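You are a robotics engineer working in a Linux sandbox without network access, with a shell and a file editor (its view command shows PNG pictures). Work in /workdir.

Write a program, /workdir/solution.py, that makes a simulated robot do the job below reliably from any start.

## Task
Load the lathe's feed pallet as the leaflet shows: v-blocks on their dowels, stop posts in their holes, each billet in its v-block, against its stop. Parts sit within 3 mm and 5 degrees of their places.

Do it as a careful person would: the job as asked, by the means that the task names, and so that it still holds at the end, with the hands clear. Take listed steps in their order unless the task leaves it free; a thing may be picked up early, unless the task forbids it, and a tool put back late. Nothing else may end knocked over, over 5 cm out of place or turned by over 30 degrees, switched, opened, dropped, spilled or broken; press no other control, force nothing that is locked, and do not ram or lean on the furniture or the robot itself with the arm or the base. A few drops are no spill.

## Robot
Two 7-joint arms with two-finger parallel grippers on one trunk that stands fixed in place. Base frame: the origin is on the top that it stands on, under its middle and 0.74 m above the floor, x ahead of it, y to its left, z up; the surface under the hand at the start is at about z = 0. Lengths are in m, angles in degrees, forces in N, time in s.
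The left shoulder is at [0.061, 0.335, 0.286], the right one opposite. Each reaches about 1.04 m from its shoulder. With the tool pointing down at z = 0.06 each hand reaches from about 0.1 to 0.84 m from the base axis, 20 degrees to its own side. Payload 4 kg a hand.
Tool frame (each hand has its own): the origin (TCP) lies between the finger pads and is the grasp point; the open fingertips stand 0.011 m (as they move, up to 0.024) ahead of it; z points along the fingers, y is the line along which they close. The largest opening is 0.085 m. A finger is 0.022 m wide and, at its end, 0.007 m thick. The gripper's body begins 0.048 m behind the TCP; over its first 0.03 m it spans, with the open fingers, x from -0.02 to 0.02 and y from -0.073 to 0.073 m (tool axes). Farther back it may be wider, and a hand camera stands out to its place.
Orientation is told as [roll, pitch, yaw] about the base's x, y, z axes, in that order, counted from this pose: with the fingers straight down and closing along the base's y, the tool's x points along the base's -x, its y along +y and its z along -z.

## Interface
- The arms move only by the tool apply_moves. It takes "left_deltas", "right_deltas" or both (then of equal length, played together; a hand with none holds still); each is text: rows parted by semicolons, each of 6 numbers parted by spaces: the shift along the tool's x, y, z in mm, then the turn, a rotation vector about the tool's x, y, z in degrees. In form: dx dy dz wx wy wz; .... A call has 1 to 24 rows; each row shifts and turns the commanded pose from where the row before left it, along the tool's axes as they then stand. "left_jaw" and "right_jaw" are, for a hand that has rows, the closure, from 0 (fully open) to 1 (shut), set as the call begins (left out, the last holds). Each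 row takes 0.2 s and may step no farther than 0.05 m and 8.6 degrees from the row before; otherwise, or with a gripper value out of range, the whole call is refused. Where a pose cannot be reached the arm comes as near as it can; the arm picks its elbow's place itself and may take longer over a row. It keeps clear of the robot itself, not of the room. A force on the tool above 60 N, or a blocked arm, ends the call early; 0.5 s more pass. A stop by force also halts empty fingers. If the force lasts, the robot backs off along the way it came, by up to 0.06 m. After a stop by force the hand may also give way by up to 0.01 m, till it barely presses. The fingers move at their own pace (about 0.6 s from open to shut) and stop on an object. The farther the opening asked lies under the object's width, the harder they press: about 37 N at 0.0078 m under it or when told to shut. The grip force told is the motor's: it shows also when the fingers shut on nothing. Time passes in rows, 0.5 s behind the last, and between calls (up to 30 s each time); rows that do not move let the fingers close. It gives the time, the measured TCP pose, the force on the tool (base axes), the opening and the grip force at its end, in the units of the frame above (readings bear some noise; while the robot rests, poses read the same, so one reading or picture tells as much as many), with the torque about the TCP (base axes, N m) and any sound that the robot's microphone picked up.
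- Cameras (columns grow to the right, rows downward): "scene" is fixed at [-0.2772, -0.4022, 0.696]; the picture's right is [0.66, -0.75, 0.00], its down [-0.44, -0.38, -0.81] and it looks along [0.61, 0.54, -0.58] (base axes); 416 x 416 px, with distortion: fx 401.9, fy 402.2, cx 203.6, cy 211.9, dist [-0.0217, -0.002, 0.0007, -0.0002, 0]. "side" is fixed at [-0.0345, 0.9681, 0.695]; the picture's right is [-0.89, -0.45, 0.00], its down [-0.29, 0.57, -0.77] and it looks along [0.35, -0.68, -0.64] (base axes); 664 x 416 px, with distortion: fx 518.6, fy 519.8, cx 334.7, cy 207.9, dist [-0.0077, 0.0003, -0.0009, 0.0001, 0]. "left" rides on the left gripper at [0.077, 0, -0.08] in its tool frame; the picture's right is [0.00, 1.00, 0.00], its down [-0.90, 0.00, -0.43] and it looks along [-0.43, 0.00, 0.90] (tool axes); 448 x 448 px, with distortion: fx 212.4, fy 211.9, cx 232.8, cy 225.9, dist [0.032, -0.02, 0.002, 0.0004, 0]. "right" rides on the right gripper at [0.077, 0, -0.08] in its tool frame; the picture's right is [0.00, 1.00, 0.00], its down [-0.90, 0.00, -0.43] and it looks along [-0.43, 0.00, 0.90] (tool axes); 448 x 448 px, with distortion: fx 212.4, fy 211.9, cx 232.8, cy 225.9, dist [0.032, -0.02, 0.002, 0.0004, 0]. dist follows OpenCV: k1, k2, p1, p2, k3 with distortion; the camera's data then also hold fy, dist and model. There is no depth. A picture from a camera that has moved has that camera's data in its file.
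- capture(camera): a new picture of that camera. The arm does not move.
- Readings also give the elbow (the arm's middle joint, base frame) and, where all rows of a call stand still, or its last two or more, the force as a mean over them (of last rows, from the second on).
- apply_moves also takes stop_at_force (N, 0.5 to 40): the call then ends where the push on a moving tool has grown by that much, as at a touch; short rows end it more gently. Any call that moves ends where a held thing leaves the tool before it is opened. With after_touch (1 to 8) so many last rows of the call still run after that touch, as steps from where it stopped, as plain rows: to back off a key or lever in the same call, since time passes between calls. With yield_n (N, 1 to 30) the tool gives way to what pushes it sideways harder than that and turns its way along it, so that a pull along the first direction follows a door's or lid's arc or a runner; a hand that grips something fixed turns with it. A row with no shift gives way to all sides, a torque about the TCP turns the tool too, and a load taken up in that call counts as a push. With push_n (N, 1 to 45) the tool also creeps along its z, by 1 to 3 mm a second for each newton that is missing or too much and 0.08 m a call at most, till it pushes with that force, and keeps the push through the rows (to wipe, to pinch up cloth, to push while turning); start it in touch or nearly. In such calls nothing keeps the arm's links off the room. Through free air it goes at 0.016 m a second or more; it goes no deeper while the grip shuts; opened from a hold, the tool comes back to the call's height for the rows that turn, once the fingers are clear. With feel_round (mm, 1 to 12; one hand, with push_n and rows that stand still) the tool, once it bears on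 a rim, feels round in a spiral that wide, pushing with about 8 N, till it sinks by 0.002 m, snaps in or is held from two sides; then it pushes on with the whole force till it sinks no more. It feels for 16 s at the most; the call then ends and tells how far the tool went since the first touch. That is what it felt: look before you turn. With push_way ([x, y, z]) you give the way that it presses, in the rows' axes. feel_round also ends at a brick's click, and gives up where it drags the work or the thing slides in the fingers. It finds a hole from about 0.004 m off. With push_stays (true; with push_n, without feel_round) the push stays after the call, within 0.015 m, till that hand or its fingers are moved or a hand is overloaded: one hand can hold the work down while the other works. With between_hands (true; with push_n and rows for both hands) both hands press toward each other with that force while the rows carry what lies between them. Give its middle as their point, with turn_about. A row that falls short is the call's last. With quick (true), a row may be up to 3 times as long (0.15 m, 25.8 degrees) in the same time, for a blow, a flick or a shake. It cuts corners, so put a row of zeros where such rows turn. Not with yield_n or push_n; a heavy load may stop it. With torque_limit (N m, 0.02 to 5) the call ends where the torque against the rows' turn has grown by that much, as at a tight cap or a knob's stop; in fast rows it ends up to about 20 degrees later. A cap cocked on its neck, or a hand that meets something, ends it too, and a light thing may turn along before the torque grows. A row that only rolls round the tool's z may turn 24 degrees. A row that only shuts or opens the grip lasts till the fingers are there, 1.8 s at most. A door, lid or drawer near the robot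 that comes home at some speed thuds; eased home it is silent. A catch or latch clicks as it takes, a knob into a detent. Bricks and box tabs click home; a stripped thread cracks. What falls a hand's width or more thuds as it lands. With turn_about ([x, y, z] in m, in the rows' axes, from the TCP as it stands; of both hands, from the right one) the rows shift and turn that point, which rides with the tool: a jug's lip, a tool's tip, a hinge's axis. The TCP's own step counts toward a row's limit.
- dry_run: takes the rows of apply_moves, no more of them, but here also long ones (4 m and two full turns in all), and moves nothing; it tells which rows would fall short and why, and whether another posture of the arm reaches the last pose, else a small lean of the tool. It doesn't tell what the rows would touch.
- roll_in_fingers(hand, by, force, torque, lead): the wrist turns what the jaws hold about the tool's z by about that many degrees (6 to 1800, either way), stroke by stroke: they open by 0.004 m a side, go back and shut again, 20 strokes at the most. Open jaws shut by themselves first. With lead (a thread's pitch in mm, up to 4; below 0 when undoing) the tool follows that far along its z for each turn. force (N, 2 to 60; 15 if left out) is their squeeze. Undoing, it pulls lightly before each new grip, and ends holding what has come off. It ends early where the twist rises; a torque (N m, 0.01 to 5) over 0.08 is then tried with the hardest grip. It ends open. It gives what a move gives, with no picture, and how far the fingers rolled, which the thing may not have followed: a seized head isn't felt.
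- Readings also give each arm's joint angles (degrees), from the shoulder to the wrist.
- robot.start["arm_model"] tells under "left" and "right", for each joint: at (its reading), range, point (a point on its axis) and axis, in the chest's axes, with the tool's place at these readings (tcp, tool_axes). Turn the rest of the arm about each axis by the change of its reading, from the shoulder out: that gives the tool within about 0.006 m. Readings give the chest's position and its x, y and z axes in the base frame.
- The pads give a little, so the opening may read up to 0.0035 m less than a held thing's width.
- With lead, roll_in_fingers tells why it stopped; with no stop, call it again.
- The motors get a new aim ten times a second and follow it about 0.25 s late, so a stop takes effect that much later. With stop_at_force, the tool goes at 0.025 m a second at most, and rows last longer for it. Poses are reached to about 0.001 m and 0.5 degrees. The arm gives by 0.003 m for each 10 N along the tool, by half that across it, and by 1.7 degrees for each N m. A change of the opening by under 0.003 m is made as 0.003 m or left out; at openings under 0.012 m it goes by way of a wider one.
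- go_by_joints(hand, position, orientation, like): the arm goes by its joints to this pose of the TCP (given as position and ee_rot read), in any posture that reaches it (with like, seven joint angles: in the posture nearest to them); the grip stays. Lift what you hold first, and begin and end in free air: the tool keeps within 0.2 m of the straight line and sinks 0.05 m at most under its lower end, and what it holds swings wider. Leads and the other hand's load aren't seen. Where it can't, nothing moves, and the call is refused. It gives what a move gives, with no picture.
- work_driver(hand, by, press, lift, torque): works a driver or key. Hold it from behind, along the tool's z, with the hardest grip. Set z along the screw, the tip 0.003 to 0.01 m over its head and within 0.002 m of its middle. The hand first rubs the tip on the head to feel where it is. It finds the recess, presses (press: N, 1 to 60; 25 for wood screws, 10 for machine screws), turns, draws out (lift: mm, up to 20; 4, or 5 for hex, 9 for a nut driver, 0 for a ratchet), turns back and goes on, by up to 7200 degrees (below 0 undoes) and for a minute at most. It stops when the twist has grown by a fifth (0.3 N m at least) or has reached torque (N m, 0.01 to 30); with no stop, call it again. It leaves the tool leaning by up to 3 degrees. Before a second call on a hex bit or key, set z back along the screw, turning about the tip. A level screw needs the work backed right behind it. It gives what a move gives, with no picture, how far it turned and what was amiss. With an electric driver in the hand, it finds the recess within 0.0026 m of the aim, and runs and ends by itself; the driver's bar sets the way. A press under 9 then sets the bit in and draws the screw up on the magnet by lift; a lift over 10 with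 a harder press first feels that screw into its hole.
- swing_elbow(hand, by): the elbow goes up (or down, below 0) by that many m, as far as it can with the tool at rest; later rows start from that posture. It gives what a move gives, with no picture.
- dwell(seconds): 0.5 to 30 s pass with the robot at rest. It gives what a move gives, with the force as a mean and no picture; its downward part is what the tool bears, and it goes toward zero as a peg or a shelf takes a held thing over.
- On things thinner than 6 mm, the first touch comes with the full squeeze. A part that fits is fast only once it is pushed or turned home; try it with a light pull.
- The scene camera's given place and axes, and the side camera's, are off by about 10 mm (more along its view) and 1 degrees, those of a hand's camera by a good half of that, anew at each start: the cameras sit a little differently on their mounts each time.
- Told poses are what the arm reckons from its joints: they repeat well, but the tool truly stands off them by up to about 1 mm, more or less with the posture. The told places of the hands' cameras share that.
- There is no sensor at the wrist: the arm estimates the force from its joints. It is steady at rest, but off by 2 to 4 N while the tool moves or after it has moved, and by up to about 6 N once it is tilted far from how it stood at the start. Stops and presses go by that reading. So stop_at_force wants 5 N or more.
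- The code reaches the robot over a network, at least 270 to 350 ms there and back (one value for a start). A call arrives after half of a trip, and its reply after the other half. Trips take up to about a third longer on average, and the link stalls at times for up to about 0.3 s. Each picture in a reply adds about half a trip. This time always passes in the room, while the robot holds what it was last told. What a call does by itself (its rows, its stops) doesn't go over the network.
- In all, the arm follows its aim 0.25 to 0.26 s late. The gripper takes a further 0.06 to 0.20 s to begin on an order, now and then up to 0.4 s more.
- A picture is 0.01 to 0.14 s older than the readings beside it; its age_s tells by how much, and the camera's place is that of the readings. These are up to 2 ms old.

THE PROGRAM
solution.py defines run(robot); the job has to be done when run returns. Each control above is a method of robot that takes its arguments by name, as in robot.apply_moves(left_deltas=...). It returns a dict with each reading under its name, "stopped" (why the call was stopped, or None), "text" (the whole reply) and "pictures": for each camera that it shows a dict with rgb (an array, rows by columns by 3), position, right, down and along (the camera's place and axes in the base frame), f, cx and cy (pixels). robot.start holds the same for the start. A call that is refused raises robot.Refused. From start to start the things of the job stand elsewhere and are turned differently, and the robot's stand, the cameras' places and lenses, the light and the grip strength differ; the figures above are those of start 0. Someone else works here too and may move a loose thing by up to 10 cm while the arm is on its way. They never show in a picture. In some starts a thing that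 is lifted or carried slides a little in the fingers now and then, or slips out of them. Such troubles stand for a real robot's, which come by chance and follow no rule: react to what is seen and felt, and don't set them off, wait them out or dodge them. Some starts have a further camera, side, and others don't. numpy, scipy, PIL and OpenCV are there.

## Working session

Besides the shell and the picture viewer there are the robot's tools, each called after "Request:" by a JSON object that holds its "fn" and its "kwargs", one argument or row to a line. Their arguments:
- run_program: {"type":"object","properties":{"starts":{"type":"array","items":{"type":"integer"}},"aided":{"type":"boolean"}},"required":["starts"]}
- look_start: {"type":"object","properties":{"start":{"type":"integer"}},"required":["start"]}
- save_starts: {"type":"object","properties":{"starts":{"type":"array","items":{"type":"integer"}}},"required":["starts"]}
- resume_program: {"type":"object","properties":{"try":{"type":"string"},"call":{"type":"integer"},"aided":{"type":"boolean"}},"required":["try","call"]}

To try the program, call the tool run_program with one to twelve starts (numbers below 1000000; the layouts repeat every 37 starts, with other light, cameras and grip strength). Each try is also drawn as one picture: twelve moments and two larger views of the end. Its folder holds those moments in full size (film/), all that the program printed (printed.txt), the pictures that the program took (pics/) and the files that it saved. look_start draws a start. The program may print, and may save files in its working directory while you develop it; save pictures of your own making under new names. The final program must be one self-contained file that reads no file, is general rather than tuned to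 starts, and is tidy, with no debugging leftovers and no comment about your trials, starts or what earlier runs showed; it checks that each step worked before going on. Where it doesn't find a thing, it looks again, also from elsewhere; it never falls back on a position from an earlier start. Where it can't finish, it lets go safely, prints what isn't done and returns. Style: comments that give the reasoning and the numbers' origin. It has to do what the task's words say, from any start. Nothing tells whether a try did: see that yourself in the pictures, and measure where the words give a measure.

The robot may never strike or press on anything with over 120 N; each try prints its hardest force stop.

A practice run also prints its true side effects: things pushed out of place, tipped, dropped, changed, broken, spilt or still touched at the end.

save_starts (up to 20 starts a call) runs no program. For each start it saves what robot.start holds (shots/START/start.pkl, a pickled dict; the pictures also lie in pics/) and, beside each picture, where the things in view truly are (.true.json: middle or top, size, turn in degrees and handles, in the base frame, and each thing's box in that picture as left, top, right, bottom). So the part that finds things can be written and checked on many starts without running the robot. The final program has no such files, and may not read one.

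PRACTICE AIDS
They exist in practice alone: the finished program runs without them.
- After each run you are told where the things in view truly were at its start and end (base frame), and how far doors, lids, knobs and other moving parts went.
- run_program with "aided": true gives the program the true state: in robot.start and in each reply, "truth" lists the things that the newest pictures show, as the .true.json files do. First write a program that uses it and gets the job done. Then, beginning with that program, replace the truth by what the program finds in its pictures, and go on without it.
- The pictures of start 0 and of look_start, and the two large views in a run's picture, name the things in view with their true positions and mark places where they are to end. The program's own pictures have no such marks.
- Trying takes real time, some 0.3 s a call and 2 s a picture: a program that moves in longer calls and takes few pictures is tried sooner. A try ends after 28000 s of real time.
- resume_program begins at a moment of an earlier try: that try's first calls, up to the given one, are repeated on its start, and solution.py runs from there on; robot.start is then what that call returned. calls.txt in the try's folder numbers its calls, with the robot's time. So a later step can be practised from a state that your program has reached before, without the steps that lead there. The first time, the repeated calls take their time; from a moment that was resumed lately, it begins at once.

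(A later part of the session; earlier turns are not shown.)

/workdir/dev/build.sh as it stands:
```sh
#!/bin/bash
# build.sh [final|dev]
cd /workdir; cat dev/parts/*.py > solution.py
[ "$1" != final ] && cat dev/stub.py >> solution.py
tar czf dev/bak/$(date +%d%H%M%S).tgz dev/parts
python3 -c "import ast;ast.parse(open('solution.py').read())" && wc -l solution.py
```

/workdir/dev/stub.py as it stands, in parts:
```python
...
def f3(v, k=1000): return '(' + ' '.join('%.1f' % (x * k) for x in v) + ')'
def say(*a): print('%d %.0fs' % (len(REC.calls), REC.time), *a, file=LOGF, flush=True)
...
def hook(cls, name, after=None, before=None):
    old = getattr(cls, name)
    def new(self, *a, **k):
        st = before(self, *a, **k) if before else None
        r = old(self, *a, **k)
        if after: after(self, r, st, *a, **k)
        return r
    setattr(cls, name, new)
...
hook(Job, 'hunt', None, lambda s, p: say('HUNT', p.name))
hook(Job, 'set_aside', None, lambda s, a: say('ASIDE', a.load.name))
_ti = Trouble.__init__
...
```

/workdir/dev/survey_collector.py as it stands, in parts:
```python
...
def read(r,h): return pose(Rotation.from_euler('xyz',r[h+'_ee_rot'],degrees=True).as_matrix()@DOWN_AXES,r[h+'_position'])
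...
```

```bash
cd /workdir && python3 - <<'E'
import re
s=open('dev/stub.py').read()
s=s.replace("hook(Job, 'set_aside',", "hook(Job, 'shove', None, lambda s, p, w: say('SHOVE', p.name, f3(w)))\nhook(Job, 'set_aside',")
open('dev/stub.py','w').write(s)
E
dev/build.sh dev; cat dev/brief.py; cat dev/parts/e_arm.py
```

```text
1894 solution.py
import sys,glob,re
# brief.py RUN [starts]: only the notable lines
for d in sorted(glob.glob(f'/workdir/runs/{sys.argv[1]}_start*'),key=lambda d:int(d.split('start')[1])):
    s=d.split('start')[1]
    if len(sys.argv)>2 and s not in sys.argv[2:]: continue
    print('==',s)
    last=None
    for l in open(d+'/log.txt'):
        l=l.rstrip(); keep=any(k in l for k in ('TROUBLE','NOT SEATED','HUNT','ASIDE','FEEL','GONE','Error','File','cpu','SOUND'))
        m=re.search(r'TRUESLIDE.*world \(([^)]*)\)',l)
        if m and sum(float(x)**2 for x in m.group(1).split())>3.5**2: keep=True
        m=re.search(r'(refit|inhand|pallet|stopgap).* err\(([^)]*)\)',l)
        if m and sum(float(x)**2 for x in m.group(2).split())>3**2: keep=True
        m=re.search(r'search.* err\(([^)]*)\)',l)
        if m and sum(float(x)**2 for x in m.group(1).split())>12**2 or 'search' in l and 'None' in l: keep=True
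        m=re.search(r'plan [a-z -]*\d? (\d+\.\d+|inf)',l)
        if m and float(m.group(1))>6: keep=True
        if keep and l.split(' ',2)[-1]!=last: print(' ',l[:150]); last=l.split(' ',2)[-1]
# ------------------------------------------------------------------ the arms
# The lengths are those of robot.start["arm_model"].

SHOULDER = {"left": np.array([0.06, 0.33, 0.2857]), "right": np.array([0.06, -0.33, 0.2857])}
MIRROR = {"left": 1, "right": -1}
OTHER = {"left": "right", "right": "left"}
UPPER_ARM, FOREARM, HAND = 0.4208, 0.3143, 0.3095
OPEN = 0.0853                           # the gap at a closure of 0; it falls in proportion
DOWN = np.diag([-1.0, 1, -1, 1])        # the tool's axes at roll, pitch and yaw 0
ROD = Shape(drum(0.06, -0.03, 0.35))    # about one link of an arm


class Trouble(Exception):
    """A step did not work as planned; the job goes on from what the pictures show."""


def posture(side, T):
    """Joint angles, elbow and wrist for a tool pose, with the elbow straight up."""
    shoulder, fingers, s = SHOULDER[side], T[:3, 2], MIRROR[side]
    wrist = T[:3, 3] - HAND * fingers
    reach, out = norm(wrist - shoulder), unit(wrist - shoulder)
    hinge = unit(np.cross(Z, out))
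    cosine = np.clip((UPPER_ARM ** 2 + reach ** 2 - FOREARM ** 2) / (2 * UPPER_ARM * reach), -1, 1)
    upper = cosine * out + np.sqrt(1 - cosine ** 2) * np.cross(out, hinge)
    elbow = shoulder + UPPER_ARM * upper
    fore = unit(wrist - elbow)
    bend = unit(np.cross(fore, fingers))
    angles = [-s * heading(out), angle_about(Z, upper, hinge), 0, angle_about(upper, fore, hinge),
              s * angle_about(hinge, bend, fore), angle_about(fore, fingers, bend),
              s * angle_about(-bend, T[:3, 1], fingers)]
    return np.array(angles), elbow, wrist


def strain(side, T):
    """0 for an easy pose, 1 at the edge of the joints' ranges, more where it is out of reach.

    The edges lie a little inside the ranges, and away from a straight elbow or
    wrist, where the arm could not move the tool in every direction.
    """
    q = posture(side, T)[0]
    return max(0, (abs(q[0]) - 140) / 25, (q[3] - 128) / 14, (45 - q[3]) / 27, (abs(q[4]) - 90) / 60,
               (q[5] - 100) / 13, (30 - q[5]) / 16, (abs(q[6]) - 135) / 33)


def to_polar(side, T):
    """A pose as: the wrist's radius and bearing from the shoulder, the TCP's height, the
    tool's lean (a level rotation vector) and its spin, both seen along that bearing.

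    Paths that are straight in these numbers stay within reach and never wind
    the last joint through its stop, which lies at a spin of 0 and 360.
    """
    angles, _, wrist = posture(side, T)
    out = wrist - SHOULDER[side]
    seen = turn(-heading(out) * Z) @ T
    lean = unit(np.cross(-Z, seen[:3, 2])) * np.degrees(np.arccos(np.clip(-seen[2, 2], -1, 1)))
    about = 180 - MIRROR[side] * angles[6]
    spin = about + wrap(heading((turn(-lean) @ seen @ DOWN)[:, 0]) - about)
    return np.array([norm(out[:2]), heading(out), T[2, 3], lean[0], lean[1], spin])


def from_polar(side, polar):
    radius, bearing, height, lean_x, lean_y, spin = polar
    swing = turn(bearing * Z)
    T = swing @ turn([lean_x, lean_y, 0]) @ turn(spin * Z) @ DOWN
    T[:3, 3] = SHOULDER[side] + radius * swing[:3, 0] + HAND * T[:3, 2]
    T[2, 3] = height
    return T


def pointing(side, point, height, spin):
    """A pose at a height that points the tool at a point of the bench, with the wrist within easy reach."""
    out = (point - SHOULDER[side])[:2]
    radius = np.clip(norm(out), 0.32, 0.60)
    lean = np.degrees(np.arctan2(norm(out) - radius, height + HAND))
    return from_polar(side, (radius, heading(out), height, 0, -lean, spin))


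def polar_path(side, stops, step):
    """Poses through the polar stops, at most step and 7 degrees apart (a row may have 8.6)."""
    poses = [from_polar(side, stops[0])]
    for a, b in zip(stops, stops[1:]):
        for count in itertools.count(1):
            leg = [from_polar(side, a + (b - a) * k / count) for k in range(count + 1)]
            gaps = np.array([apart(p, q) for p, q in zip(leg, leg[1:])])
            if (gaps <= (step, 7)).all():
                break
        poses += leg[1:] if gaps.max() > 1e-6 else []
    return poses[1:]


def link_points(side, T):
    """Points along the middle of the upper arm and the forearm.

    The arm picks its elbow's place itself: between straight up and swung
    outward, the farther the higher the last joint reads, by 40 degrees at most.
    """
    angles, elbow, wrist = posture(side, T)
    shoulder = SHOULDER[side]
    swing = -MIRROR[side] * np.clip(12 + 0.2 * angles[6], 0, 40) * unit(wrist - shoulder)
    elbows = (elbow, shoulder + carry(turn(swing), elbow - shoulder))
    return np.vstack([np.r_[np.linspace(shoulder, e, 8)[4:], np.linspace(e, wrist, 7)[1:]] for e in elbows])


def arm_body(side, T):
    """An arm at a tool pose, as obstacles for the other one."""
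    _, elbow, wrist = posture(side, T)
    ways = [unit(end - elbow) for end in (SHOULDER[side], wrist)]
    return [(hand_shape(85), T)] + [(ROD, shift(elbow) @ turn(180 * unit(way + Z))) for way in ways]


class Arm:
    """One arm, its gripper and its camera."""

    def __init__(self, robot, side):
        self.robot, self.side = robot, side
        self.camera = Camera()
        self.load = None                # the thing in the fingers
        self.grip = None                # its pose in the tool frame
        self.width = None               # and its width between the pads
        self.note(robot.start)
        self.aim = self.pose            # rows count from the commanded pose, so it is kept track of

    def note(self, reply):
        def reading(name):
            return np.array(reply[f"{self.side}_{name}"], float)
        self.pose = shift(reading("position"))
        self.pose[:3, :3] = Rotation.from_euler("xyz", reading("ee_rot"), degrees=True).as_matrix()
        self.pose = self.pose @ DOWN
        self.gap = float(reading("finger_gap"))
        self.force = reading("ft_force")
        self.stopped = reply.get("stopped")

    def follow(self, poses, gap=None, **options):
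        """Go through poses, one row each.  Returns False where the call was stopped."""
        if gap is not None:
            options[f"{self.side}_jaw"] = float(np.clip(1 - gap / OPEN, 0, 1))
        for first in range(0, len(poses), 24):
            part = poses[first:first + 24]
            rows = [twist(inv(a) @ b) * [1000, 1000, 1000, 1, 1, 1] for a, b in zip([self.aim, *part], part)]
            options[f"{self.side}_deltas"] = ";".join(" ".join(f"{v:.3f}" for v in row) for row in rows)
            self.note(self.robot.apply_moves(**options))
            if self.stopped:
                self.aim = self.pose
                return False
            self.aim = part[-1]
        return True

    def line(self, goal, step=0.02, gap=None, **options):
        """Go straight to goal, and come to rest there."""
        way = twist(inv(self.aim) @ goal)
        count = int(max(norm(way[:3]) / step, norm(way[3:]) / 6)) + 1
        poses = [self.aim @ untwist(way * k / count) for k in range(1, count + 1)]
        return self.follow(poses + [goal], gap, **options)

    def reach(self, goal, within=0.003):
        """Go straight to goal through free air, making up for the joints' friction and the load's weight."""
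        for _ in range(4):
            distance, angle = apart(self.pose, goal)
            if distance < within and angle < 900 * within:      # 0.4 degrees are as good as 0.45 mm
                return
            self.aim = self.pose
            if not self.line(goal, 0.012):
                raise Trouble(f"the {self.side} hand was {self.stopped}")
        if apart(self.pose, goal)[0] > 0.004:
            raise Trouble(f"the {self.side} hand fell short")

    def fingers(self, gap):
        """Open or close; the still rows cover the gripper's delay and travel."""
        self.follow([self.aim] * 4, gap)

    def settle(self, height):
        """Press gently on down to a height, giving way sideways, so that a taper can lead the load in."""
        self.aim = self.pose
        self.line(shift(0, 0, height - self.pose[2, 3]) @ self.pose, 0.0015, yield_n=2, stop_at_force=10)
        self.aim = self.pose

    def feel_in(self):
        """Feel round for a hole while pressing straight down."""
        self.follow([self.aim] * 2, push_n=8, feel_round=6, push_way=(-self.pose[2, :3]).tolist())
        self.aim = self.pose

    def holding(self):
        return self.gap > self.width - 0.005 and "left the" not in (self.stopped or "")

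    def swing(self, goal):
        """Go by the joints, into the posture that posture() describes."""
        orientation = Rotation.from_matrix((goal @ DOWN)[:3, :3]).as_euler("xyz", degrees=True)
        self.note(self.robot.go_by_joints(hand=self.side, position=goal[:3, 3].tolist(),
                                          orientation=orientation.tolist(),
                                          like=posture(self.side, goal)[0].tolist()))
        self.aim = self.pose

    def look(self):
        return View(self.robot.capture(camera=self.side)["pictures"][self.side], self.gap, self.camera)
```

Request:
{"fn": "run_program", "kwargs": {
  "starts": [0,1,4,14,19,21,25,26,27,28,31,32],
  "aided": true
}}

```text
start 0: the program ran to its end; ended at 781 s after 396 calls; force stops 0; side effects: none; picture: runs/019_start0/film.png
truly, at the start (base frame, m): pallet plate middle [0.226, 0.211, 0.015], turned -93.0 degrees; blue v-block middle [0.459, 0.548, 0.017], turned -5.0 degrees; stop post middle [0.465, 0.288, 0.038], turned -90.0 degrees; aluminium billet middle [0.38, -0.11, 0.034], turned -90.0 degrees; green v-block middle [0.382, 0.645, 0.013], turned -13.0 degrees; stop post middle [0.465, 0.244, 0.038], turned -90.0 degrees; copper billet middle [0.51, -0.001, 0.014], turned -122.0 degrees; red v-block middle [0.592, 0.589, 0.016], turned -19.0 degrees; stop post middle [0.465, 0.2, 0.038], turned -90.0 degrees; nylon billet middle [0.256, -0.11, 0.031], turned -90.0 degrees; yellow v-block middle [0.263, 0.466, 0.014], turned -79.0 degrees; stop post middle [0.465, 0.156, 0.038], turned -90.0 degrees; steel billet middle [0.47, -0.241, 0.016], turned 100.0 degrees; white v-block middle [0.455, 0.393, 0.012], turned 30.0 degrees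; stop post middle [0.465, 0.112, 0.038], turned -90.0 degrees; brass billet middle [0.318, -0.11, 0.022], turned -90.0 degrees
truly, at the end (base frame, m): pallet plate middle [0.226, 0.211, 0.015], turned -93.0 degrees; blue v-block middle [0.231, 0.363, 0.036], turned 87.0 degrees; stop post middle [0.284, 0.055, 0.039], turned 147.0 degrees; aluminium billet middle [0.232, 0.363, 0.065], turned -3.0 degrees; green v-block middle [0.227, 0.287, 0.032], turned -93.0 degrees; stop post middle [0.268, 0.132, 0.039], turned -123.0 degrees; copper billet middle [0.228, 0.287, 0.053], turned -3.0 degrees; red v-block middle [0.223, 0.211, 0.035], turned -93.0 degrees; stop post middle [0.292, 0.207, 0.039], turned 0.0 degrees; nylon billet middle [0.224, 0.211, 0.061], turned 177.0 degrees; yellow v-block middle [0.219, 0.135, 0.033], turned -93.0 degrees; stop post middle [0.276, 0.284, 0.039], turned 177.0 degrees; steel billet middle [0.22, 0.135, 0.056], turned -3.0 degrees; white v-block middle [0.215, 0.059, 0.031], turned 87.0 degrees; stop post middle [0.3, 0.359, 0.039], turned -93.0 degrees; brass billet middle [0.216, 0.059, 0.051], turned 177.0 degrees
Trouble: lifting the stop post 3, the hand was stopped in row 7 (right hand): the held thing left the tool; the commanded pose is now the measured one.
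The pallet is loaded.

start 1: the program ran to its end; ended at 838 s after 425 calls; force stops 0; side effects: none; picture: runs/019_start1/film.png
truly, at the start (base frame, m): pallet plate middle [0.27, 0.039, 0.015], turned -97.0 degrees; blue v-block middle [0.399, 0.331, 0.017], turned 104.0 degrees; stop post middle [0.465, 0.138, 0.038], turned -90.0 degrees; aluminium billet middle [0.38, -0.26, 0.034], turned -90.0 degrees; green v-block middle [0.25, 0.428, 0.013], turned -57.0 degrees; stop post middle [0.465, 0.094, 0.038], turned -90.0 degrees; copper billet middle [0.442, -0.26, 0.024], turned -90.0 degrees; red v-block middle [0.383, 0.506, 0.016], turned -148.0 degrees; stop post middle [0.465, 0.05, 0.038], turned -90.0 degrees; nylon billet middle [0.173, -0.315, 0.02], turned 118.0 degrees; yellow v-block middle [0.176, 0.339, 0.014], turned 76.0 degrees; stop post middle [0.465, 0.006, 0.038], turned -90.0 degrees; steel billet middle [0.464, -0.128, 0.016], turned 130.0 degrees; white v-block middle [0.509, 0.215, 0.012], turned -83.0 degrees; stop post middle [0.465, -0.038, 0.038], turned -90.0 degrees; brass billet middle [0.318, -0.26, 0.022], turned -90.0 degrees
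truly, at the end (base frame, m): pallet plate middle [0.27, 0.039, 0.015], turned -97.0 degrees; blue v-block middle [0.286, 0.19, 0.036], turned 83.0 degrees; stop post middle [0.317, -0.12, 0.039], turned -165.0 degrees; aluminium billet middle [0.286, 0.19, 0.065], turned 173.0 degrees; green v-block middle [0.277, 0.115, 0.032], turned -97.0 degrees; stop post middle [0.307, -0.042, 0.039], turned -97.0 degrees; copper billet middle [0.277, 0.115, 0.053], turned 173.0 degrees; red v-block middle [0.267, 0.039, 0.035], turned -97.0 degrees; stop post middle [0.335, 0.032, 0.039], turned -97.0 degrees; nylon billet middle [0.268, 0.039, 0.061], turned 173.0 degrees; yellow v-block middle [0.258, -0.036, 0.033], turned 83.0 degrees; stop post middle [0.325, 0.11, 0.039], turned -96.0 degrees; steel billet middle [0.259, -0.036, 0.056], turned -7.0 degrees; white v-block middle [0.249, -0.112, 0.031], turned 83.0 degrees; stop post middle [0.354, 0.182, 0.039], turned -157.0 degrees; brass billet middle [0.25, -0.112, 0.051], turned -7.0 degrees
Trouble: no clear way for the right hand.
Trouble: no clear way for the right hand.
Trouble: lifting the stop post 5, the hand was stopped in row 7 (right hand): the held thing left the tool; the commanded pose is now the measured one.
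The pallet is loaded.

start 4: the program ran to its end; ended at 894 s after 430 calls; force stops 0; side effects: none; picture: runs/019_start4/film.png
truly, at the start (base frame, m): pallet plate middle [0.277, 0.112, 0.015], turned 102.0 degrees; blue v-block middle [0.401, 0.385, 0.017], turned -72.0 degrees; stop post middle [0.465, 0.188, 0.038], turned -90.0 degrees; aluminium billet middle [0.38, -0.21, 0.034], turned -90.0 degrees; green v-block middle [0.385, 0.559, 0.013], turned -26.0 degrees; stop post middle [0.465, 0.144, 0.038], turned -90.0 degrees; copper billet middle [0.473, -0.108, 0.014], turned -14.0 degrees; red v-block middle [0.514, 0.468, 0.016], turned -71.0 degrees; stop post middle [0.465, 0.1, 0.038], turned -90.0 degrees; nylon billet middle [0.256, -0.21, 0.031], turned -90.0 degrees; yellow v-block middle [0.183, 0.387, 0.014], turned 177.0 degrees; stop post middle [0.465, 0.056, 0.038], turned -90.0 degrees; steel billet middle [0.664, -0.193, 0.016], turned -135.0 degrees; white v-block middle [0.491, 0.276, 0.012], turned 125.0 degrees; stop post middle [0.465, 0.012, 0.038], turned -90.0 degrees; brass billet middle [0.318, -0.21, 0.022], turned -90.0 degrees
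truly, at the end (base frame, m): pallet plate middle [0.277, 0.112, 0.015], turned 102.0 degrees; blue v-block middle [0.312, -0.036, 0.036], turned -78.0 degrees; stop post middle [0.181, 0.248, 0.039], turned 42.0 degrees; aluminium billet middle [0.312, -0.036, 0.065], turned 12.0 degrees; green v-block middle [0.296, 0.038, 0.032], turned -78.0 degrees; stop post middle [0.217, 0.177, 0.039], turned 12.0 degrees; copper billet middle [0.295, 0.038, 0.053], turned -168.0 degrees; red v-block middle [0.28, 0.113, 0.035], turned -78.0 degrees; stop post middle [0.213, 0.099, 0.039], turned 162.0 degrees; nylon billet middle [0.279, 0.113, 0.061], turned 12.0 degrees; yellow v-block middle [0.265, 0.188, 0.033], turned 101.0 degrees; stop post middle [0.248, 0.028, 0.039], turned 130.0 degrees; steel billet middle [0.264, 0.187, 0.056], turned 11.0 degrees; white v-block middle [0.248, 0.262, 0.031], turned 102.0 degrees; stop post middle [0.245, -0.05, 0.039], turned 72.0 degrees; brass billet middle [0.248, 0.262, 0.051], turned -168.0 degrees
Trouble: the left hand was stopped in row 10 (left hand): the held thing left the tool; the commanded pose is now the measured one.
The pallet is loaded.

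start 14: the program ran to its end; ended at 858 s after 409 calls; force stops 0; side effects: none; picture: runs/019_start14/film.png
truly, at the start (base frame, m): pallet plate middle [0.326, 0.105, 0.015], turned -91.0 degrees; blue v-block middle [0.49, 0.38, 0.017], turned -71.0 degrees; stop post middle [0.465, 0.188, 0.038], turned -90.0 degrees; aluminium billet middle [0.38, -0.21, 0.034], turned -90.0 degrees; green v-block middle [0.344, 0.561, 0.013], turned 78.0 degrees; stop post middle [0.465, 0.144, 0.038], turned -90.0 degrees; copper billet middle [0.479, -0.131, 0.014], turned -177.0 degrees; red v-block middle [0.398, 0.434, 0.016], turned 11.0 degrees; stop post middle [0.465, 0.1, 0.038], turned -90.0 degrees; nylon billet middle [0.194, -0.264, 0.02], turned 163.0 degrees; yellow v-block middle [0.183, 0.371, 0.014], turned 129.0 degrees; stop post middle [0.465, 0.056, 0.038], turned -90.0 degrees; steel billet middle [0.508, -0.078, 0.016], turned -20.0 degrees; white v-block middle [0.483, 0.25, 0.012], turned -79.0 degrees; stop post middle [0.465, 0.012, 0.038], turned -90.0 degrees; brass billet middle [0.318, -0.21, 0.022], turned -90.0 degrees
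truly, at the end (base frame, m): pallet plate middle [0.326, 0.105, 0.015], turned -91.0 degrees; blue v-block middle [0.326, 0.258, 0.036], turned -91.0 degrees; stop post middle [0.389, -0.048, 0.039], turned -120.0 degrees; aluminium billet middle [0.327, 0.257, 0.065], turned -1.0 degrees; green v-block middle [0.325, 0.182, 0.032], turned 89.0 degrees; stop post middle [0.371, 0.029, 0.039], turned -92.0 degrees; copper billet middle [0.327, 0.181, 0.053], turned 179.0 degrees; red v-block middle [0.324, 0.105, 0.035], turned -91.0 degrees; stop post middle [0.392, 0.104, 0.039], turned -91.0 degrees; nylon billet middle [0.324, 0.105, 0.061], turned 179.0 degrees; yellow v-block middle [0.322, 0.029, 0.033], turned 89.0 degrees; stop post middle [0.374, 0.18, 0.039], turned 120.0 degrees; steel billet middle [0.323, 0.029, 0.056], turned -1.0 degrees; white v-block middle [0.32, -0.046, 0.031], turned -91.0 degrees; stop post middle [0.395, 0.256, 0.039], turned -91.0 degrees; brass billet middle [0.321, -0.046, 0.051], turned -1.0 degrees
Trouble: the steel billet is not where it was.
The pallet is loaded.

start 19: the program ran to its end; ended at 841 s after 410 calls; force stops 0; side effects: none; picture: runs/019_start19/film.png
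truly, at the start (base frame, m): pallet plate middle [0.276, 0.178, 0.015], turned 76.0 degrees; blue v-block middle [0.535, 0.467, 0.017], turned -125.0 degrees; stop post middle [0.465, 0.288, 0.038], turned -90.0 degrees; aluminium billet middle [0.38, -0.11, 0.034], turned -90.0 degrees; green v-block middle [0.237, 0.462, 0.013], turned 69.0 degrees; stop post middle [0.465, 0.244, 0.038], turned -90.0 degrees; copper billet middle [0.442, -0.11, 0.024], turned -90.0 degrees; red v-block middle [0.496, 0.64, 0.016], turned 78.0 degrees; stop post middle [0.465, 0.2, 0.038], turned -90.0 degrees; nylon billet middle [0.256, -0.11, 0.031], turned -90.0 degrees; yellow v-block middle [0.413, 0.493, 0.014], turned -72.0 degrees; stop post middle [0.465, 0.156, 0.038], turned -90.0 degrees; steel billet middle [0.493, 0.01, 0.016], turned -98.0 degrees; white v-block middle [0.486, 0.37, 0.012], turned 98.0 degrees; stop post middle [0.465, 0.112, 0.038], turned -90.0 degrees; brass billet middle [0.318, -0.11, 0.022], turned -90.0 degrees
truly, at the end (base frame, m): pallet plate middle [0.276, 0.178, 0.015], turned 76.0 degrees; blue v-block middle [0.242, 0.03, 0.036], turned 75.0 degrees; stop post middle [0.25, 0.341, 0.039], turned -44.0 degrees; aluminium billet middle [0.241, 0.03, 0.065], turned 165.0 degrees; green v-block middle [0.26, 0.103, 0.032], turned 76.0 degrees; stop post middle [0.251, 0.263, 0.039], turned 45.0 degrees; copper billet middle [0.261, 0.103, 0.053], turned 166.0 degrees; red v-block middle [0.279, 0.177, 0.035], turned 76.0 degrees; stop post middle [0.212, 0.194, 0.039], turned -14.0 degrees; nylon billet middle [0.278, 0.178, 0.061], turned 166.0 degrees; yellow v-block middle [0.298, 0.251, 0.033], turned -104.0 degrees; stop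 post middle [0.214, 0.115, 0.039], turned -14.0 degrees; steel billet middle [0.297, 0.251, 0.056], turned -14.0 degrees; white v-block middle [0.316, 0.324, 0.031], turned 76.0 degrees; stop post middle [0.175, 0.047, 0.039], turned 135.0 degrees; brass billet middle [0.317, 0.324, 0.051], turned -14.0 degrees
Trouble: lifting the blue v-block, the hand was stopped in row 7 (left hand): the held thing left the tool; the commanded pose is now the measured one.
The pallet is loaded.

start 21: the program ran to its end; ended at 824 s after 394 calls; force stops 0; side effects: none; picture: runs/019_start21/film.png
truly, at the start (base frame, m): pallet plate middle [0.266, 0.201, 0.015], turned -80.0 degrees; blue v-block middle [0.416, 0.485, 0.017], turned -112.0 degrees; stop post middle [0.465, 0.288, 0.038], turned -90.0 degrees; aluminium billet middle [0.38, -0.11, 0.034], turned -90.0 degrees; green v-block middle [0.315, 0.604, 0.013], turned 104.0 degrees; stop post middle [0.465, 0.244, 0.038], turned -90.0 degrees; copper billet middle [0.492, -0.014, 0.014], turned -73.0 degrees; red v-block middle [0.556, 0.528, 0.016], turned 15.0 degrees; stop post middle [0.465, 0.2, 0.038], turned -90.0 degrees; nylon billet middle [0.121, -0.275, 0.02], turned 134.0 degrees; yellow v-block middle [0.237, 0.484, 0.014], turned 125.0 degrees; stop post middle [0.465, 0.156, 0.038], turned -90.0 degrees; steel billet middle [0.602, -0.077, 0.016], turned -67.0 degrees; white v-block middle [0.442, 0.382, 0.012], turned 37.0 degrees; stop post middle [0.465, 0.112, 0.038], turned -90.0 degrees; brass billet middle [0.318, -0.11, 0.022], turned -90.0 degrees
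truly, at the end (base frame, m): pallet plate middle [0.266, 0.201, 0.015], turned -80.0 degrees; blue v-block middle [0.236, 0.35, 0.036], turned -80.0 degrees; stop post middle [0.358, 0.063, 0.039], turned -170.0 degrees; aluminium billet middle [0.237, 0.35, 0.065], turned -170.0 degrees; green v-block middle [0.25, 0.275, 0.032], turned 100.0 degrees; stop post middle [0.325, 0.135, 0.039], turned -169.0 degrees; copper billet middle [0.25, 0.275, 0.053], turned -170.0 degrees; red v-block middle [0.263, 0.2, 0.035], turned -79.0 degrees; stop post middle [0.33, 0.213, 0.039], turned -139.0 degrees; nylon billet middle [0.264, 0.2, 0.061], turned 11.0 degrees; yellow v-block middle [0.277, 0.126, 0.033], turned 101.0 degrees; stop post middle [0.297, 0.284, 0.039], turned -169.0 degrees; steel billet middle [0.278, 0.126, 0.056], turned -169.0 degrees; white v-block middle [0.29, 0.051, 0.031], turned 101.0 degrees; stop post middle [0.304, 0.362, 0.039], turned -80.0 degrees; brass billet middle [0.291, 0.051, 0.051], turned -169.0 degrees
The pallet is loaded.

start 25: the program ran to its end; ended at 779 s after 390 calls; force stops 0; side effects: none; picture: runs/019_start25/film.png
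truly, at the start (base frame, m): pallet plate middle [0.31, 0.21, 0.015], turned -89.0 degrees; blue v-block middle [0.462, 0.492, 0.017], turned -65.0 degrees; stop post middle [0.465, 0.288, 0.038], turned -90.0 degrees; aluminium billet middle [0.38, -0.11, 0.034], turned -90.0 degrees; green v-block middle [0.213, 0.591, 0.013], turned 165.0 degrees; stop post middle [0.465, 0.244, 0.038], turned -90.0 degrees; copper billet middle [0.467, -0.042, 0.018], turned 85.0 degrees; red v-block middle [0.404, 0.642, 0.016], turned 59.0 degrees; stop post middle [0.465, 0.2, 0.038], turned -90.0 degrees; nylon billet middle [0.087, -0.043, 0.02], turned -123.0 degrees; yellow v-block middle [0.17, 0.477, 0.014], turned -139.0 degrees; stop post middle [0.465, 0.156, 0.038], turned -90.0 degrees; steel billet middle [0.642, -0.115, 0.016], turned 111.0 degrees; white v-block middle [0.475, 0.393, 0.012], turned 10.0 degrees; stop post middle [0.465, 0.112, 0.038], turned -90.0 degrees; brass billet middle [0.318, -0.11, 0.022], turned -90.0 degrees
truly, at the end (base frame, m): pallet plate middle [0.31, 0.21, 0.015], turned -89.0 degrees; blue v-block middle [0.305, 0.362, 0.036], turned -89.0 degrees; stop post middle [0.377, 0.058, 0.039], turned -179.0 degrees; aluminium billet middle [0.306, 0.362, 0.065], turned -179.0 degrees; green v-block middle [0.306, 0.286, 0.032], turned 91.0 degrees; stop post middle [0.356, 0.134, 0.039], turned 30.0 degrees; copper billet middle [0.306, 0.286, 0.053], turned 1.0 degrees; red v-block middle [0.307, 0.21, 0.035], turned 90.0 degrees; stop post middle [0.376, 0.21, 0.039], turned -60.0 degrees; nylon billet middle [0.308, 0.21, 0.061], turned 0.0 degrees; yellow v-block middle [0.308, 0.134, 0.033], turned 90.0 degrees;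 stop post middle [0.355, 0.286, 0.039], turned -29.0 degrees; steel billet middle [0.308, 0.134, 0.056], turned 180.0 degrees; white v-block middle [0.308, 0.057, 0.031], turned -90.0 degrees; stop post middle [0.374, 0.362, 0.039], turned -119.0 degrees; brass billet middle [0.309, 0.057, 0.051], turned 0.0 degrees
The pallet is loaded.

start 26: the program ran to its end; ended at 755 s after 391 calls; force stops 0; side effects: none; picture: runs/019_start26/film.png
truly, at the start (base frame, m): pallet plate middle [0.263, 0.1, 0.015], turned -90.0 degrees; blue v-block middle [0.423, 0.359, 0.017], turned -108.0 degrees; stop post middle [0.415, 0.188, 0.038], turned -90.0 degrees; aluminium billet middle [0.327, -0.306, 0.023], turned -1.0 degrees; green v-block middle [0.109, 0.426, 0.013], turned -170.0 degrees; stop post middle [0.415, 0.144, 0.038], turned -90.0 degrees; copper billet middle [0.392, -0.21, 0.024], turned -90.0 degrees; red v-block middle [0.305, 0.567, 0.016], turned -13.0 degrees; stop post middle [0.415, 0.1, 0.038], turned -90.0 degrees; nylon billet middle [0.173, -0.148, 0.02], turned 14.0 degrees; yellow v-block middle [0.252, 0.377, 0.014], turned -19.0 degrees; stop post middle [0.415, 0.056, 0.038], turned -90.0 degrees; steel billet middle [0.449, -0.051, 0.016], turned -168.0 degrees; white v-block middle [0.436, 0.262, 0.012], turned -128.0 degrees; stop post middle [0.415, 0.012, 0.038], turned -90.0 degrees; brass billet middle [0.268, -0.21, 0.022], turned -90.0 degrees
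truly, at the end (base frame, m): pallet plate middle [0.263, 0.1, 0.015], turned -90.0 degrees; blue v-block middle [0.26, 0.252, 0.036], turned -90.0 degrees; stop post middle [0.329, -0.052, 0.039], turned -150.0 degrees; aluminium billet middle [0.26, 0.252, 0.065], turned 180.0 degrees; green v-block middle [0.26, 0.176, 0.032], turned 90.0 degrees; stop post middle [0.309, 0.024, 0.039], turned -180.0 degrees; copper billet middle [0.261, 0.176, 0.053], turned 0.0 degrees; red v-block middle [0.26, 0.1, 0.035], turned -90.0 degrees; stop post middle [0.329, 0.1, 0.039], turned -60.0 degrees; nylon billet middle [0.261, 0.1, 0.061], turned -180.0 degrees; yellow v-block middle [0.26, 0.024, 0.033], turned 90.0 degrees; stop post middle [0.309, 0.176, 0.039], turned -120.0 degrees; steel billet middle [0.261, 0.024, 0.056], turned -180.0 degrees; white v-block middle [0.26, -0.052, 0.031], turned 90.0 degrees; stop post middle [0.329, 0.252, 0.039], turned -120.0 degrees; brass billet middle [0.261, -0.052, 0.051], turned 0.0 degrees
The pallet is loaded.

start 27: the program ran to its end; ended at 718 s after 389 calls; force stops 0; side effects: none; picture: runs/019_start27/film.png
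truly, at the start (base frame, m): pallet plate middle [0.303, 0.152, 0.015], turned -92.0 degrees; blue v-block middle [0.399, 0.488, 0.017], turned -128.0 degrees; stop post middle [0.465, 0.238, 0.038], turned -90.0 degrees; aluminium billet middle [0.379, -0.203, 0.032], turned -95.0 degrees; green v-block middle [0.152, 0.541, 0.013], turned 158.0 degrees; stop post middle [0.465, 0.194, 0.038], turned -90.0 degrees; copper billet middle [0.442, -0.16, 0.024], turned -90.0 degrees; red v-block middle [0.524, 0.594, 0.016], turned -172.0 degrees; stop post middle [0.465, 0.15, 0.038], turned -90.0 degrees; nylon billet middle [0.162, -0.085, 0.02], turned 97.0 degrees; yellow v-block middle [0.299, 0.454, 0.014], turned -156.0 degrees; stop post middle [0.465, 0.106, 0.038], turned -90.0 degrees; steel billet middle [0.509, -0.028, 0.016], turned -8.0 degrees; white v-block middle [0.462, 0.377, 0.012], turned 68.0 degrees; stop post middle [0.465, 0.062, 0.038], turned -90.0 degrees; brass billet middle [0.318, -0.16, 0.022], turned -90.0 degrees
truly, at the end (base frame, m): pallet plate middle [0.303, 0.152, 0.015], turned -92.0 degrees; blue v-block middle [0.306, 0.304, 0.036], turned -92.0 degrees; stop post middle [0.364, -0.002, 0.039], turned -152.0 degrees; aluminium billet middle [0.306, 0.304, 0.065], turned 178.0 degrees; green v-block middle [0.303, 0.228, 0.032], turned 88.0 degrees; stop post middle [0.347, 0.075, 0.039], turned 178.0 degrees; copper billet middle [0.304, 0.228, 0.053], turned -2.0 degrees; red v-block middle [0.3, 0.152, 0.035], turned -92.0 degrees; stop post middle [0.369, 0.15, 0.039], turned 148.0 degrees; nylon billet middle [0.301, 0.152, 0.061], turned 178.0 degrees; yellow v-block middle [0.298, 0.076, 0.033], turned 88.0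 degrees; stop post middle [0.352, 0.226, 0.039], turned -93.0 degrees; steel billet middle [0.299, 0.076, 0.056], turned -2.0 degrees; white v-block middle [0.295, 0.0, 0.031], turned 88.0 degrees; stop post middle [0.374, 0.301, 0.039], turned 28.0 degrees; brass billet middle [0.294, 0.0, 0.051], turned 178.0 degrees
The pallet is loaded.

start 28: the program ran to its end; ended at 837 s after 411 calls; force stops 0; side effects: none; picture: runs/019_start28/film.png
truly, at the start (base frame, m): pallet plate middle [0.264, 0.1, 0.015], turned 111.0 degrees; blue v-block middle [0.436, 0.406, 0.017], turned -76.0 degrees; stop post middle [0.465, 0.188, 0.038], turned -90.0 degrees; aluminium billet middle [0.38, -0.21, 0.034], turned -90.0 degrees; green v-block middle [0.358, 0.504, 0.013], turned -45.0 degrees; stop post middle [0.465, 0.144, 0.038], turned -90.0 degrees; copper billet middle [0.415, -0.325, 0.014], turned -163.0 degrees; red v-block middle [0.476, 0.521, 0.016], turned 126.0 degrees; stop post middle [0.465, 0.1, 0.038], turned -90.0 degrees; nylon billet middle [0.203, -0.253, 0.02], turned 146.0 degrees; yellow v-block middle [0.242, 0.38, 0.014], turned -79.0 degrees; stop post middle [0.465, 0.056, 0.038], turned -90.0 degrees; steel billet middle [0.529, -0.186, 0.026], turned -91.0 degrees; white v-block middle [0.471, 0.307, 0.012], turned -5.0 degrees; stop post middle [0.465, 0.012, 0.038], turned -90.0 degrees; brass billet middle [0.318, -0.21, 0.022], turned -90.0 degrees
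truly, at the end (base frame, m): pallet plate middle [0.264, 0.1, 0.015], turned 111.0 degrees; blue v-block middle [0.322, -0.041, 0.036], turned -69.0 degrees; stop post middle [0.148, 0.217, 0.039], turned 22.0 degrees; aluminium billet middle [0.322, -0.041, 0.065], turned -159.0 degrees; green v-block middle [0.294, 0.03, 0.032], turned -69.0 degrees; stop post middle [0.194, 0.154, 0.039], turned 25.0 degrees; copper billet middle [0.295, 0.03, 0.053], turned -159.0 degrees; red v-block middle [0.267, 0.1, 0.035], turned 111.0 degrees; stop post middle [0.203, 0.076, 0.039], turned 51.0 degrees; nylon billet middle [0.266, 0.1, 0.061], turned 21.0 degrees; yellow v-block middle [0.239, 0.172, 0.033], turned -69.0 degrees; stop post middle [0.249, 0.012, 0.039], turned 22.0 degrees; steel billet middle [0.24, 0.172, 0.056], turned -159.0 degrees; white v-block middle [0.212, 0.242, 0.031], turned -69.0 degrees; stop post middle [0.258, -0.066, 0.039], turned -70.0 degrees; brass billet middle [0.211, 0.242, 0.051], turned -159.0 degrees
Trouble: lifting the blue v-block, the hand was stopped in row 7 (left hand): the held thing left the tool; the commanded pose is now the measured one.
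The pallet is loaded.

start 31: the program ran to its end; ended at 757 s after 389 calls; force stops 0; side effects: none; picture: runs/019_start31/film.png
truly, at the start (base frame, m): pallet plate middle [0.296, 0.21, 0.015], turned -87.0 degrees; blue v-block middle [0.481, 0.477, 0.017], turned -16.0 degrees; stop post middle [0.465, 0.288, 0.038], turned -90.0 degrees; aluminium billet middle [0.38, -0.11, 0.034], turned -90.0 degrees; green v-block middle [0.245, 0.647, 0.013], turned -124.0 degrees; stop post middle [0.465, 0.244, 0.038], turned -90.0 degrees; copper billet middle [0.445, 0.041, 0.014], turned -138.0 degrees; red v-block middle [0.478, 0.588, 0.016], turned 141.0 degrees; stop post middle [0.465, 0.2, 0.038], turned -90.0 degrees; nylon billet middle [0.213, -0.02, 0.02], turned -168.0 degrees; yellow v-block middle [0.237, 0.486, 0.014], turned -87.0 degrees; stop post middle [0.465, 0.156, 0.038], turned -90.0 degrees; steel billet middle [0.504, -0.11, 0.027], turned -90.0 degrees; white v-block middle [0.539, 0.374, 0.012], turned -150.0 degrees; stop post middle [0.465, 0.112, 0.038], turned -90.0 degrees; brass billet middle [0.318, -0.11, 0.022], turned -90.0 degrees
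truly, at the end (base frame, m): pallet plate middle [0.296, 0.21, 0.015], turned -87.0 degrees; blue v-block middle [0.285, 0.362, 0.036], turned -87.0 degrees; stop post middle [0.371, 0.063, 0.039], turned -176.0 degrees; aluminium billet middle [0.285, 0.362, 0.065], turned 3.0 degrees; green v-block middle [0.289, 0.286, 0.032], turned -86.0 degrees; stop post middle [0.347, 0.137, 0.039], turned 153.0 degrees; copper billet middle [0.29, 0.286, 0.053], turned 4.0 degrees; red v-block middle [0.294, 0.211, 0.035], turned 93.0 degrees; stop post middle [0.362, 0.214, 0.039], turned 153.0 degrees; nylon billet middle [0.294, 0.211, 0.061], turned -177.0 degrees; yellow v-block middle [0.298, 0.134, 0.033], turned -87.0 degrees; stop post middle [0.338, 0.289, 0.039], turned -85.0 degrees; steel billet middle [0.299, 0.134, 0.056], turned 3.0 degrees; white v-block middle [0.302, 0.058, 0.031], turned 93.0 degrees; stop post middle [0.353, 0.366, 0.039], turned -117.0 degrees; brass billet middle [0.303, 0.058, 0.051], turned 3.0 degrees
The pallet is loaded.

start 32: the program ran to its end; ended at 762 s after 390 calls; force stops 0; side effects: none; picture: runs/019_start32/film.png
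truly, at the start (base frame, m): pallet plate middle [0.313, 0.1, 0.015], turned -90.0 degrees; blue v-block middle [0.484, 0.383, 0.017], turned -97.0 degrees; stop post middle [0.465, 0.188, 0.038], turned -90.0 degrees; aluminium billet middle [0.38, -0.21, 0.034], turned -90.0 degrees; green v-block middle [0.382, 0.36, 0.013], turned -173.0 degrees; stop post middle [0.465, 0.144, 0.038], turned -90.0 degrees; copper billet middle [0.462, -0.121, 0.014], turned 50.0 degrees; red v-block middle [0.46, 0.499, 0.016], turned -19.0 degrees; stop post middle [0.465, 0.1, 0.038], turned -90.0 degrees; nylon billet middle [0.184, -0.167, 0.02], turned 34.0 degrees; yellow v-block middle [0.155, 0.262, 0.014], turned 176.0 degrees; stop post middle [0.465, 0.056, 0.038], turned -90.0 degrees; steel billet middle [0.555, -0.291, 0.016], turned -163.0 degrees; white v-block middle [0.522, 0.263, 0.012], turned 180.0 degrees; stop post middle [0.465, 0.012, 0.038], turned -90.0 degrees; brass billet middle [0.318, -0.232, 0.022], turned -90.0 degrees
truly, at the end (base frame, m): pallet plate middle [0.313, 0.1, 0.015], turned -90.0 degrees; blue v-block middle [0.31, 0.253, 0.036], turned -90.0 degrees; stop post middle [0.379, -0.052, 0.039], turned -119.0 degrees; aluminium billet middle [0.311, 0.253, 0.065], turned -180.0 degrees; green v-block middle [0.31, 0.176, 0.032], turned -90.0 degrees; stop post middle [0.359, 0.024, 0.039], turned -90.0 degrees; copper billet middle [0.311, 0.176, 0.053], turned 180.0 degrees; red v-block middle [0.31, 0.1, 0.035], turned -90.0 degrees; stop post middle [0.379, 0.1, 0.039], turned -120.0 degrees; nylon billet middle [0.31, 0.1, 0.061], turned 180.0 degrees; yellow v-block middle [0.31, 0.024, 0.033], turned -90.0 degrees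; stop post middle [0.359, 0.177, 0.039], turned -180.0 degrees; steel billet middle [0.311, 0.024, 0.056], turned 180.0 degrees; white v-block middle [0.31, -0.052, 0.031], turned 90.0 degrees; stop post middle [0.379, 0.252, 0.039], turned -120.0 degrees; brass billet middle [0.312, -0.052, 0.051], turned -180.0 degrees
The pallet is loaded.
```

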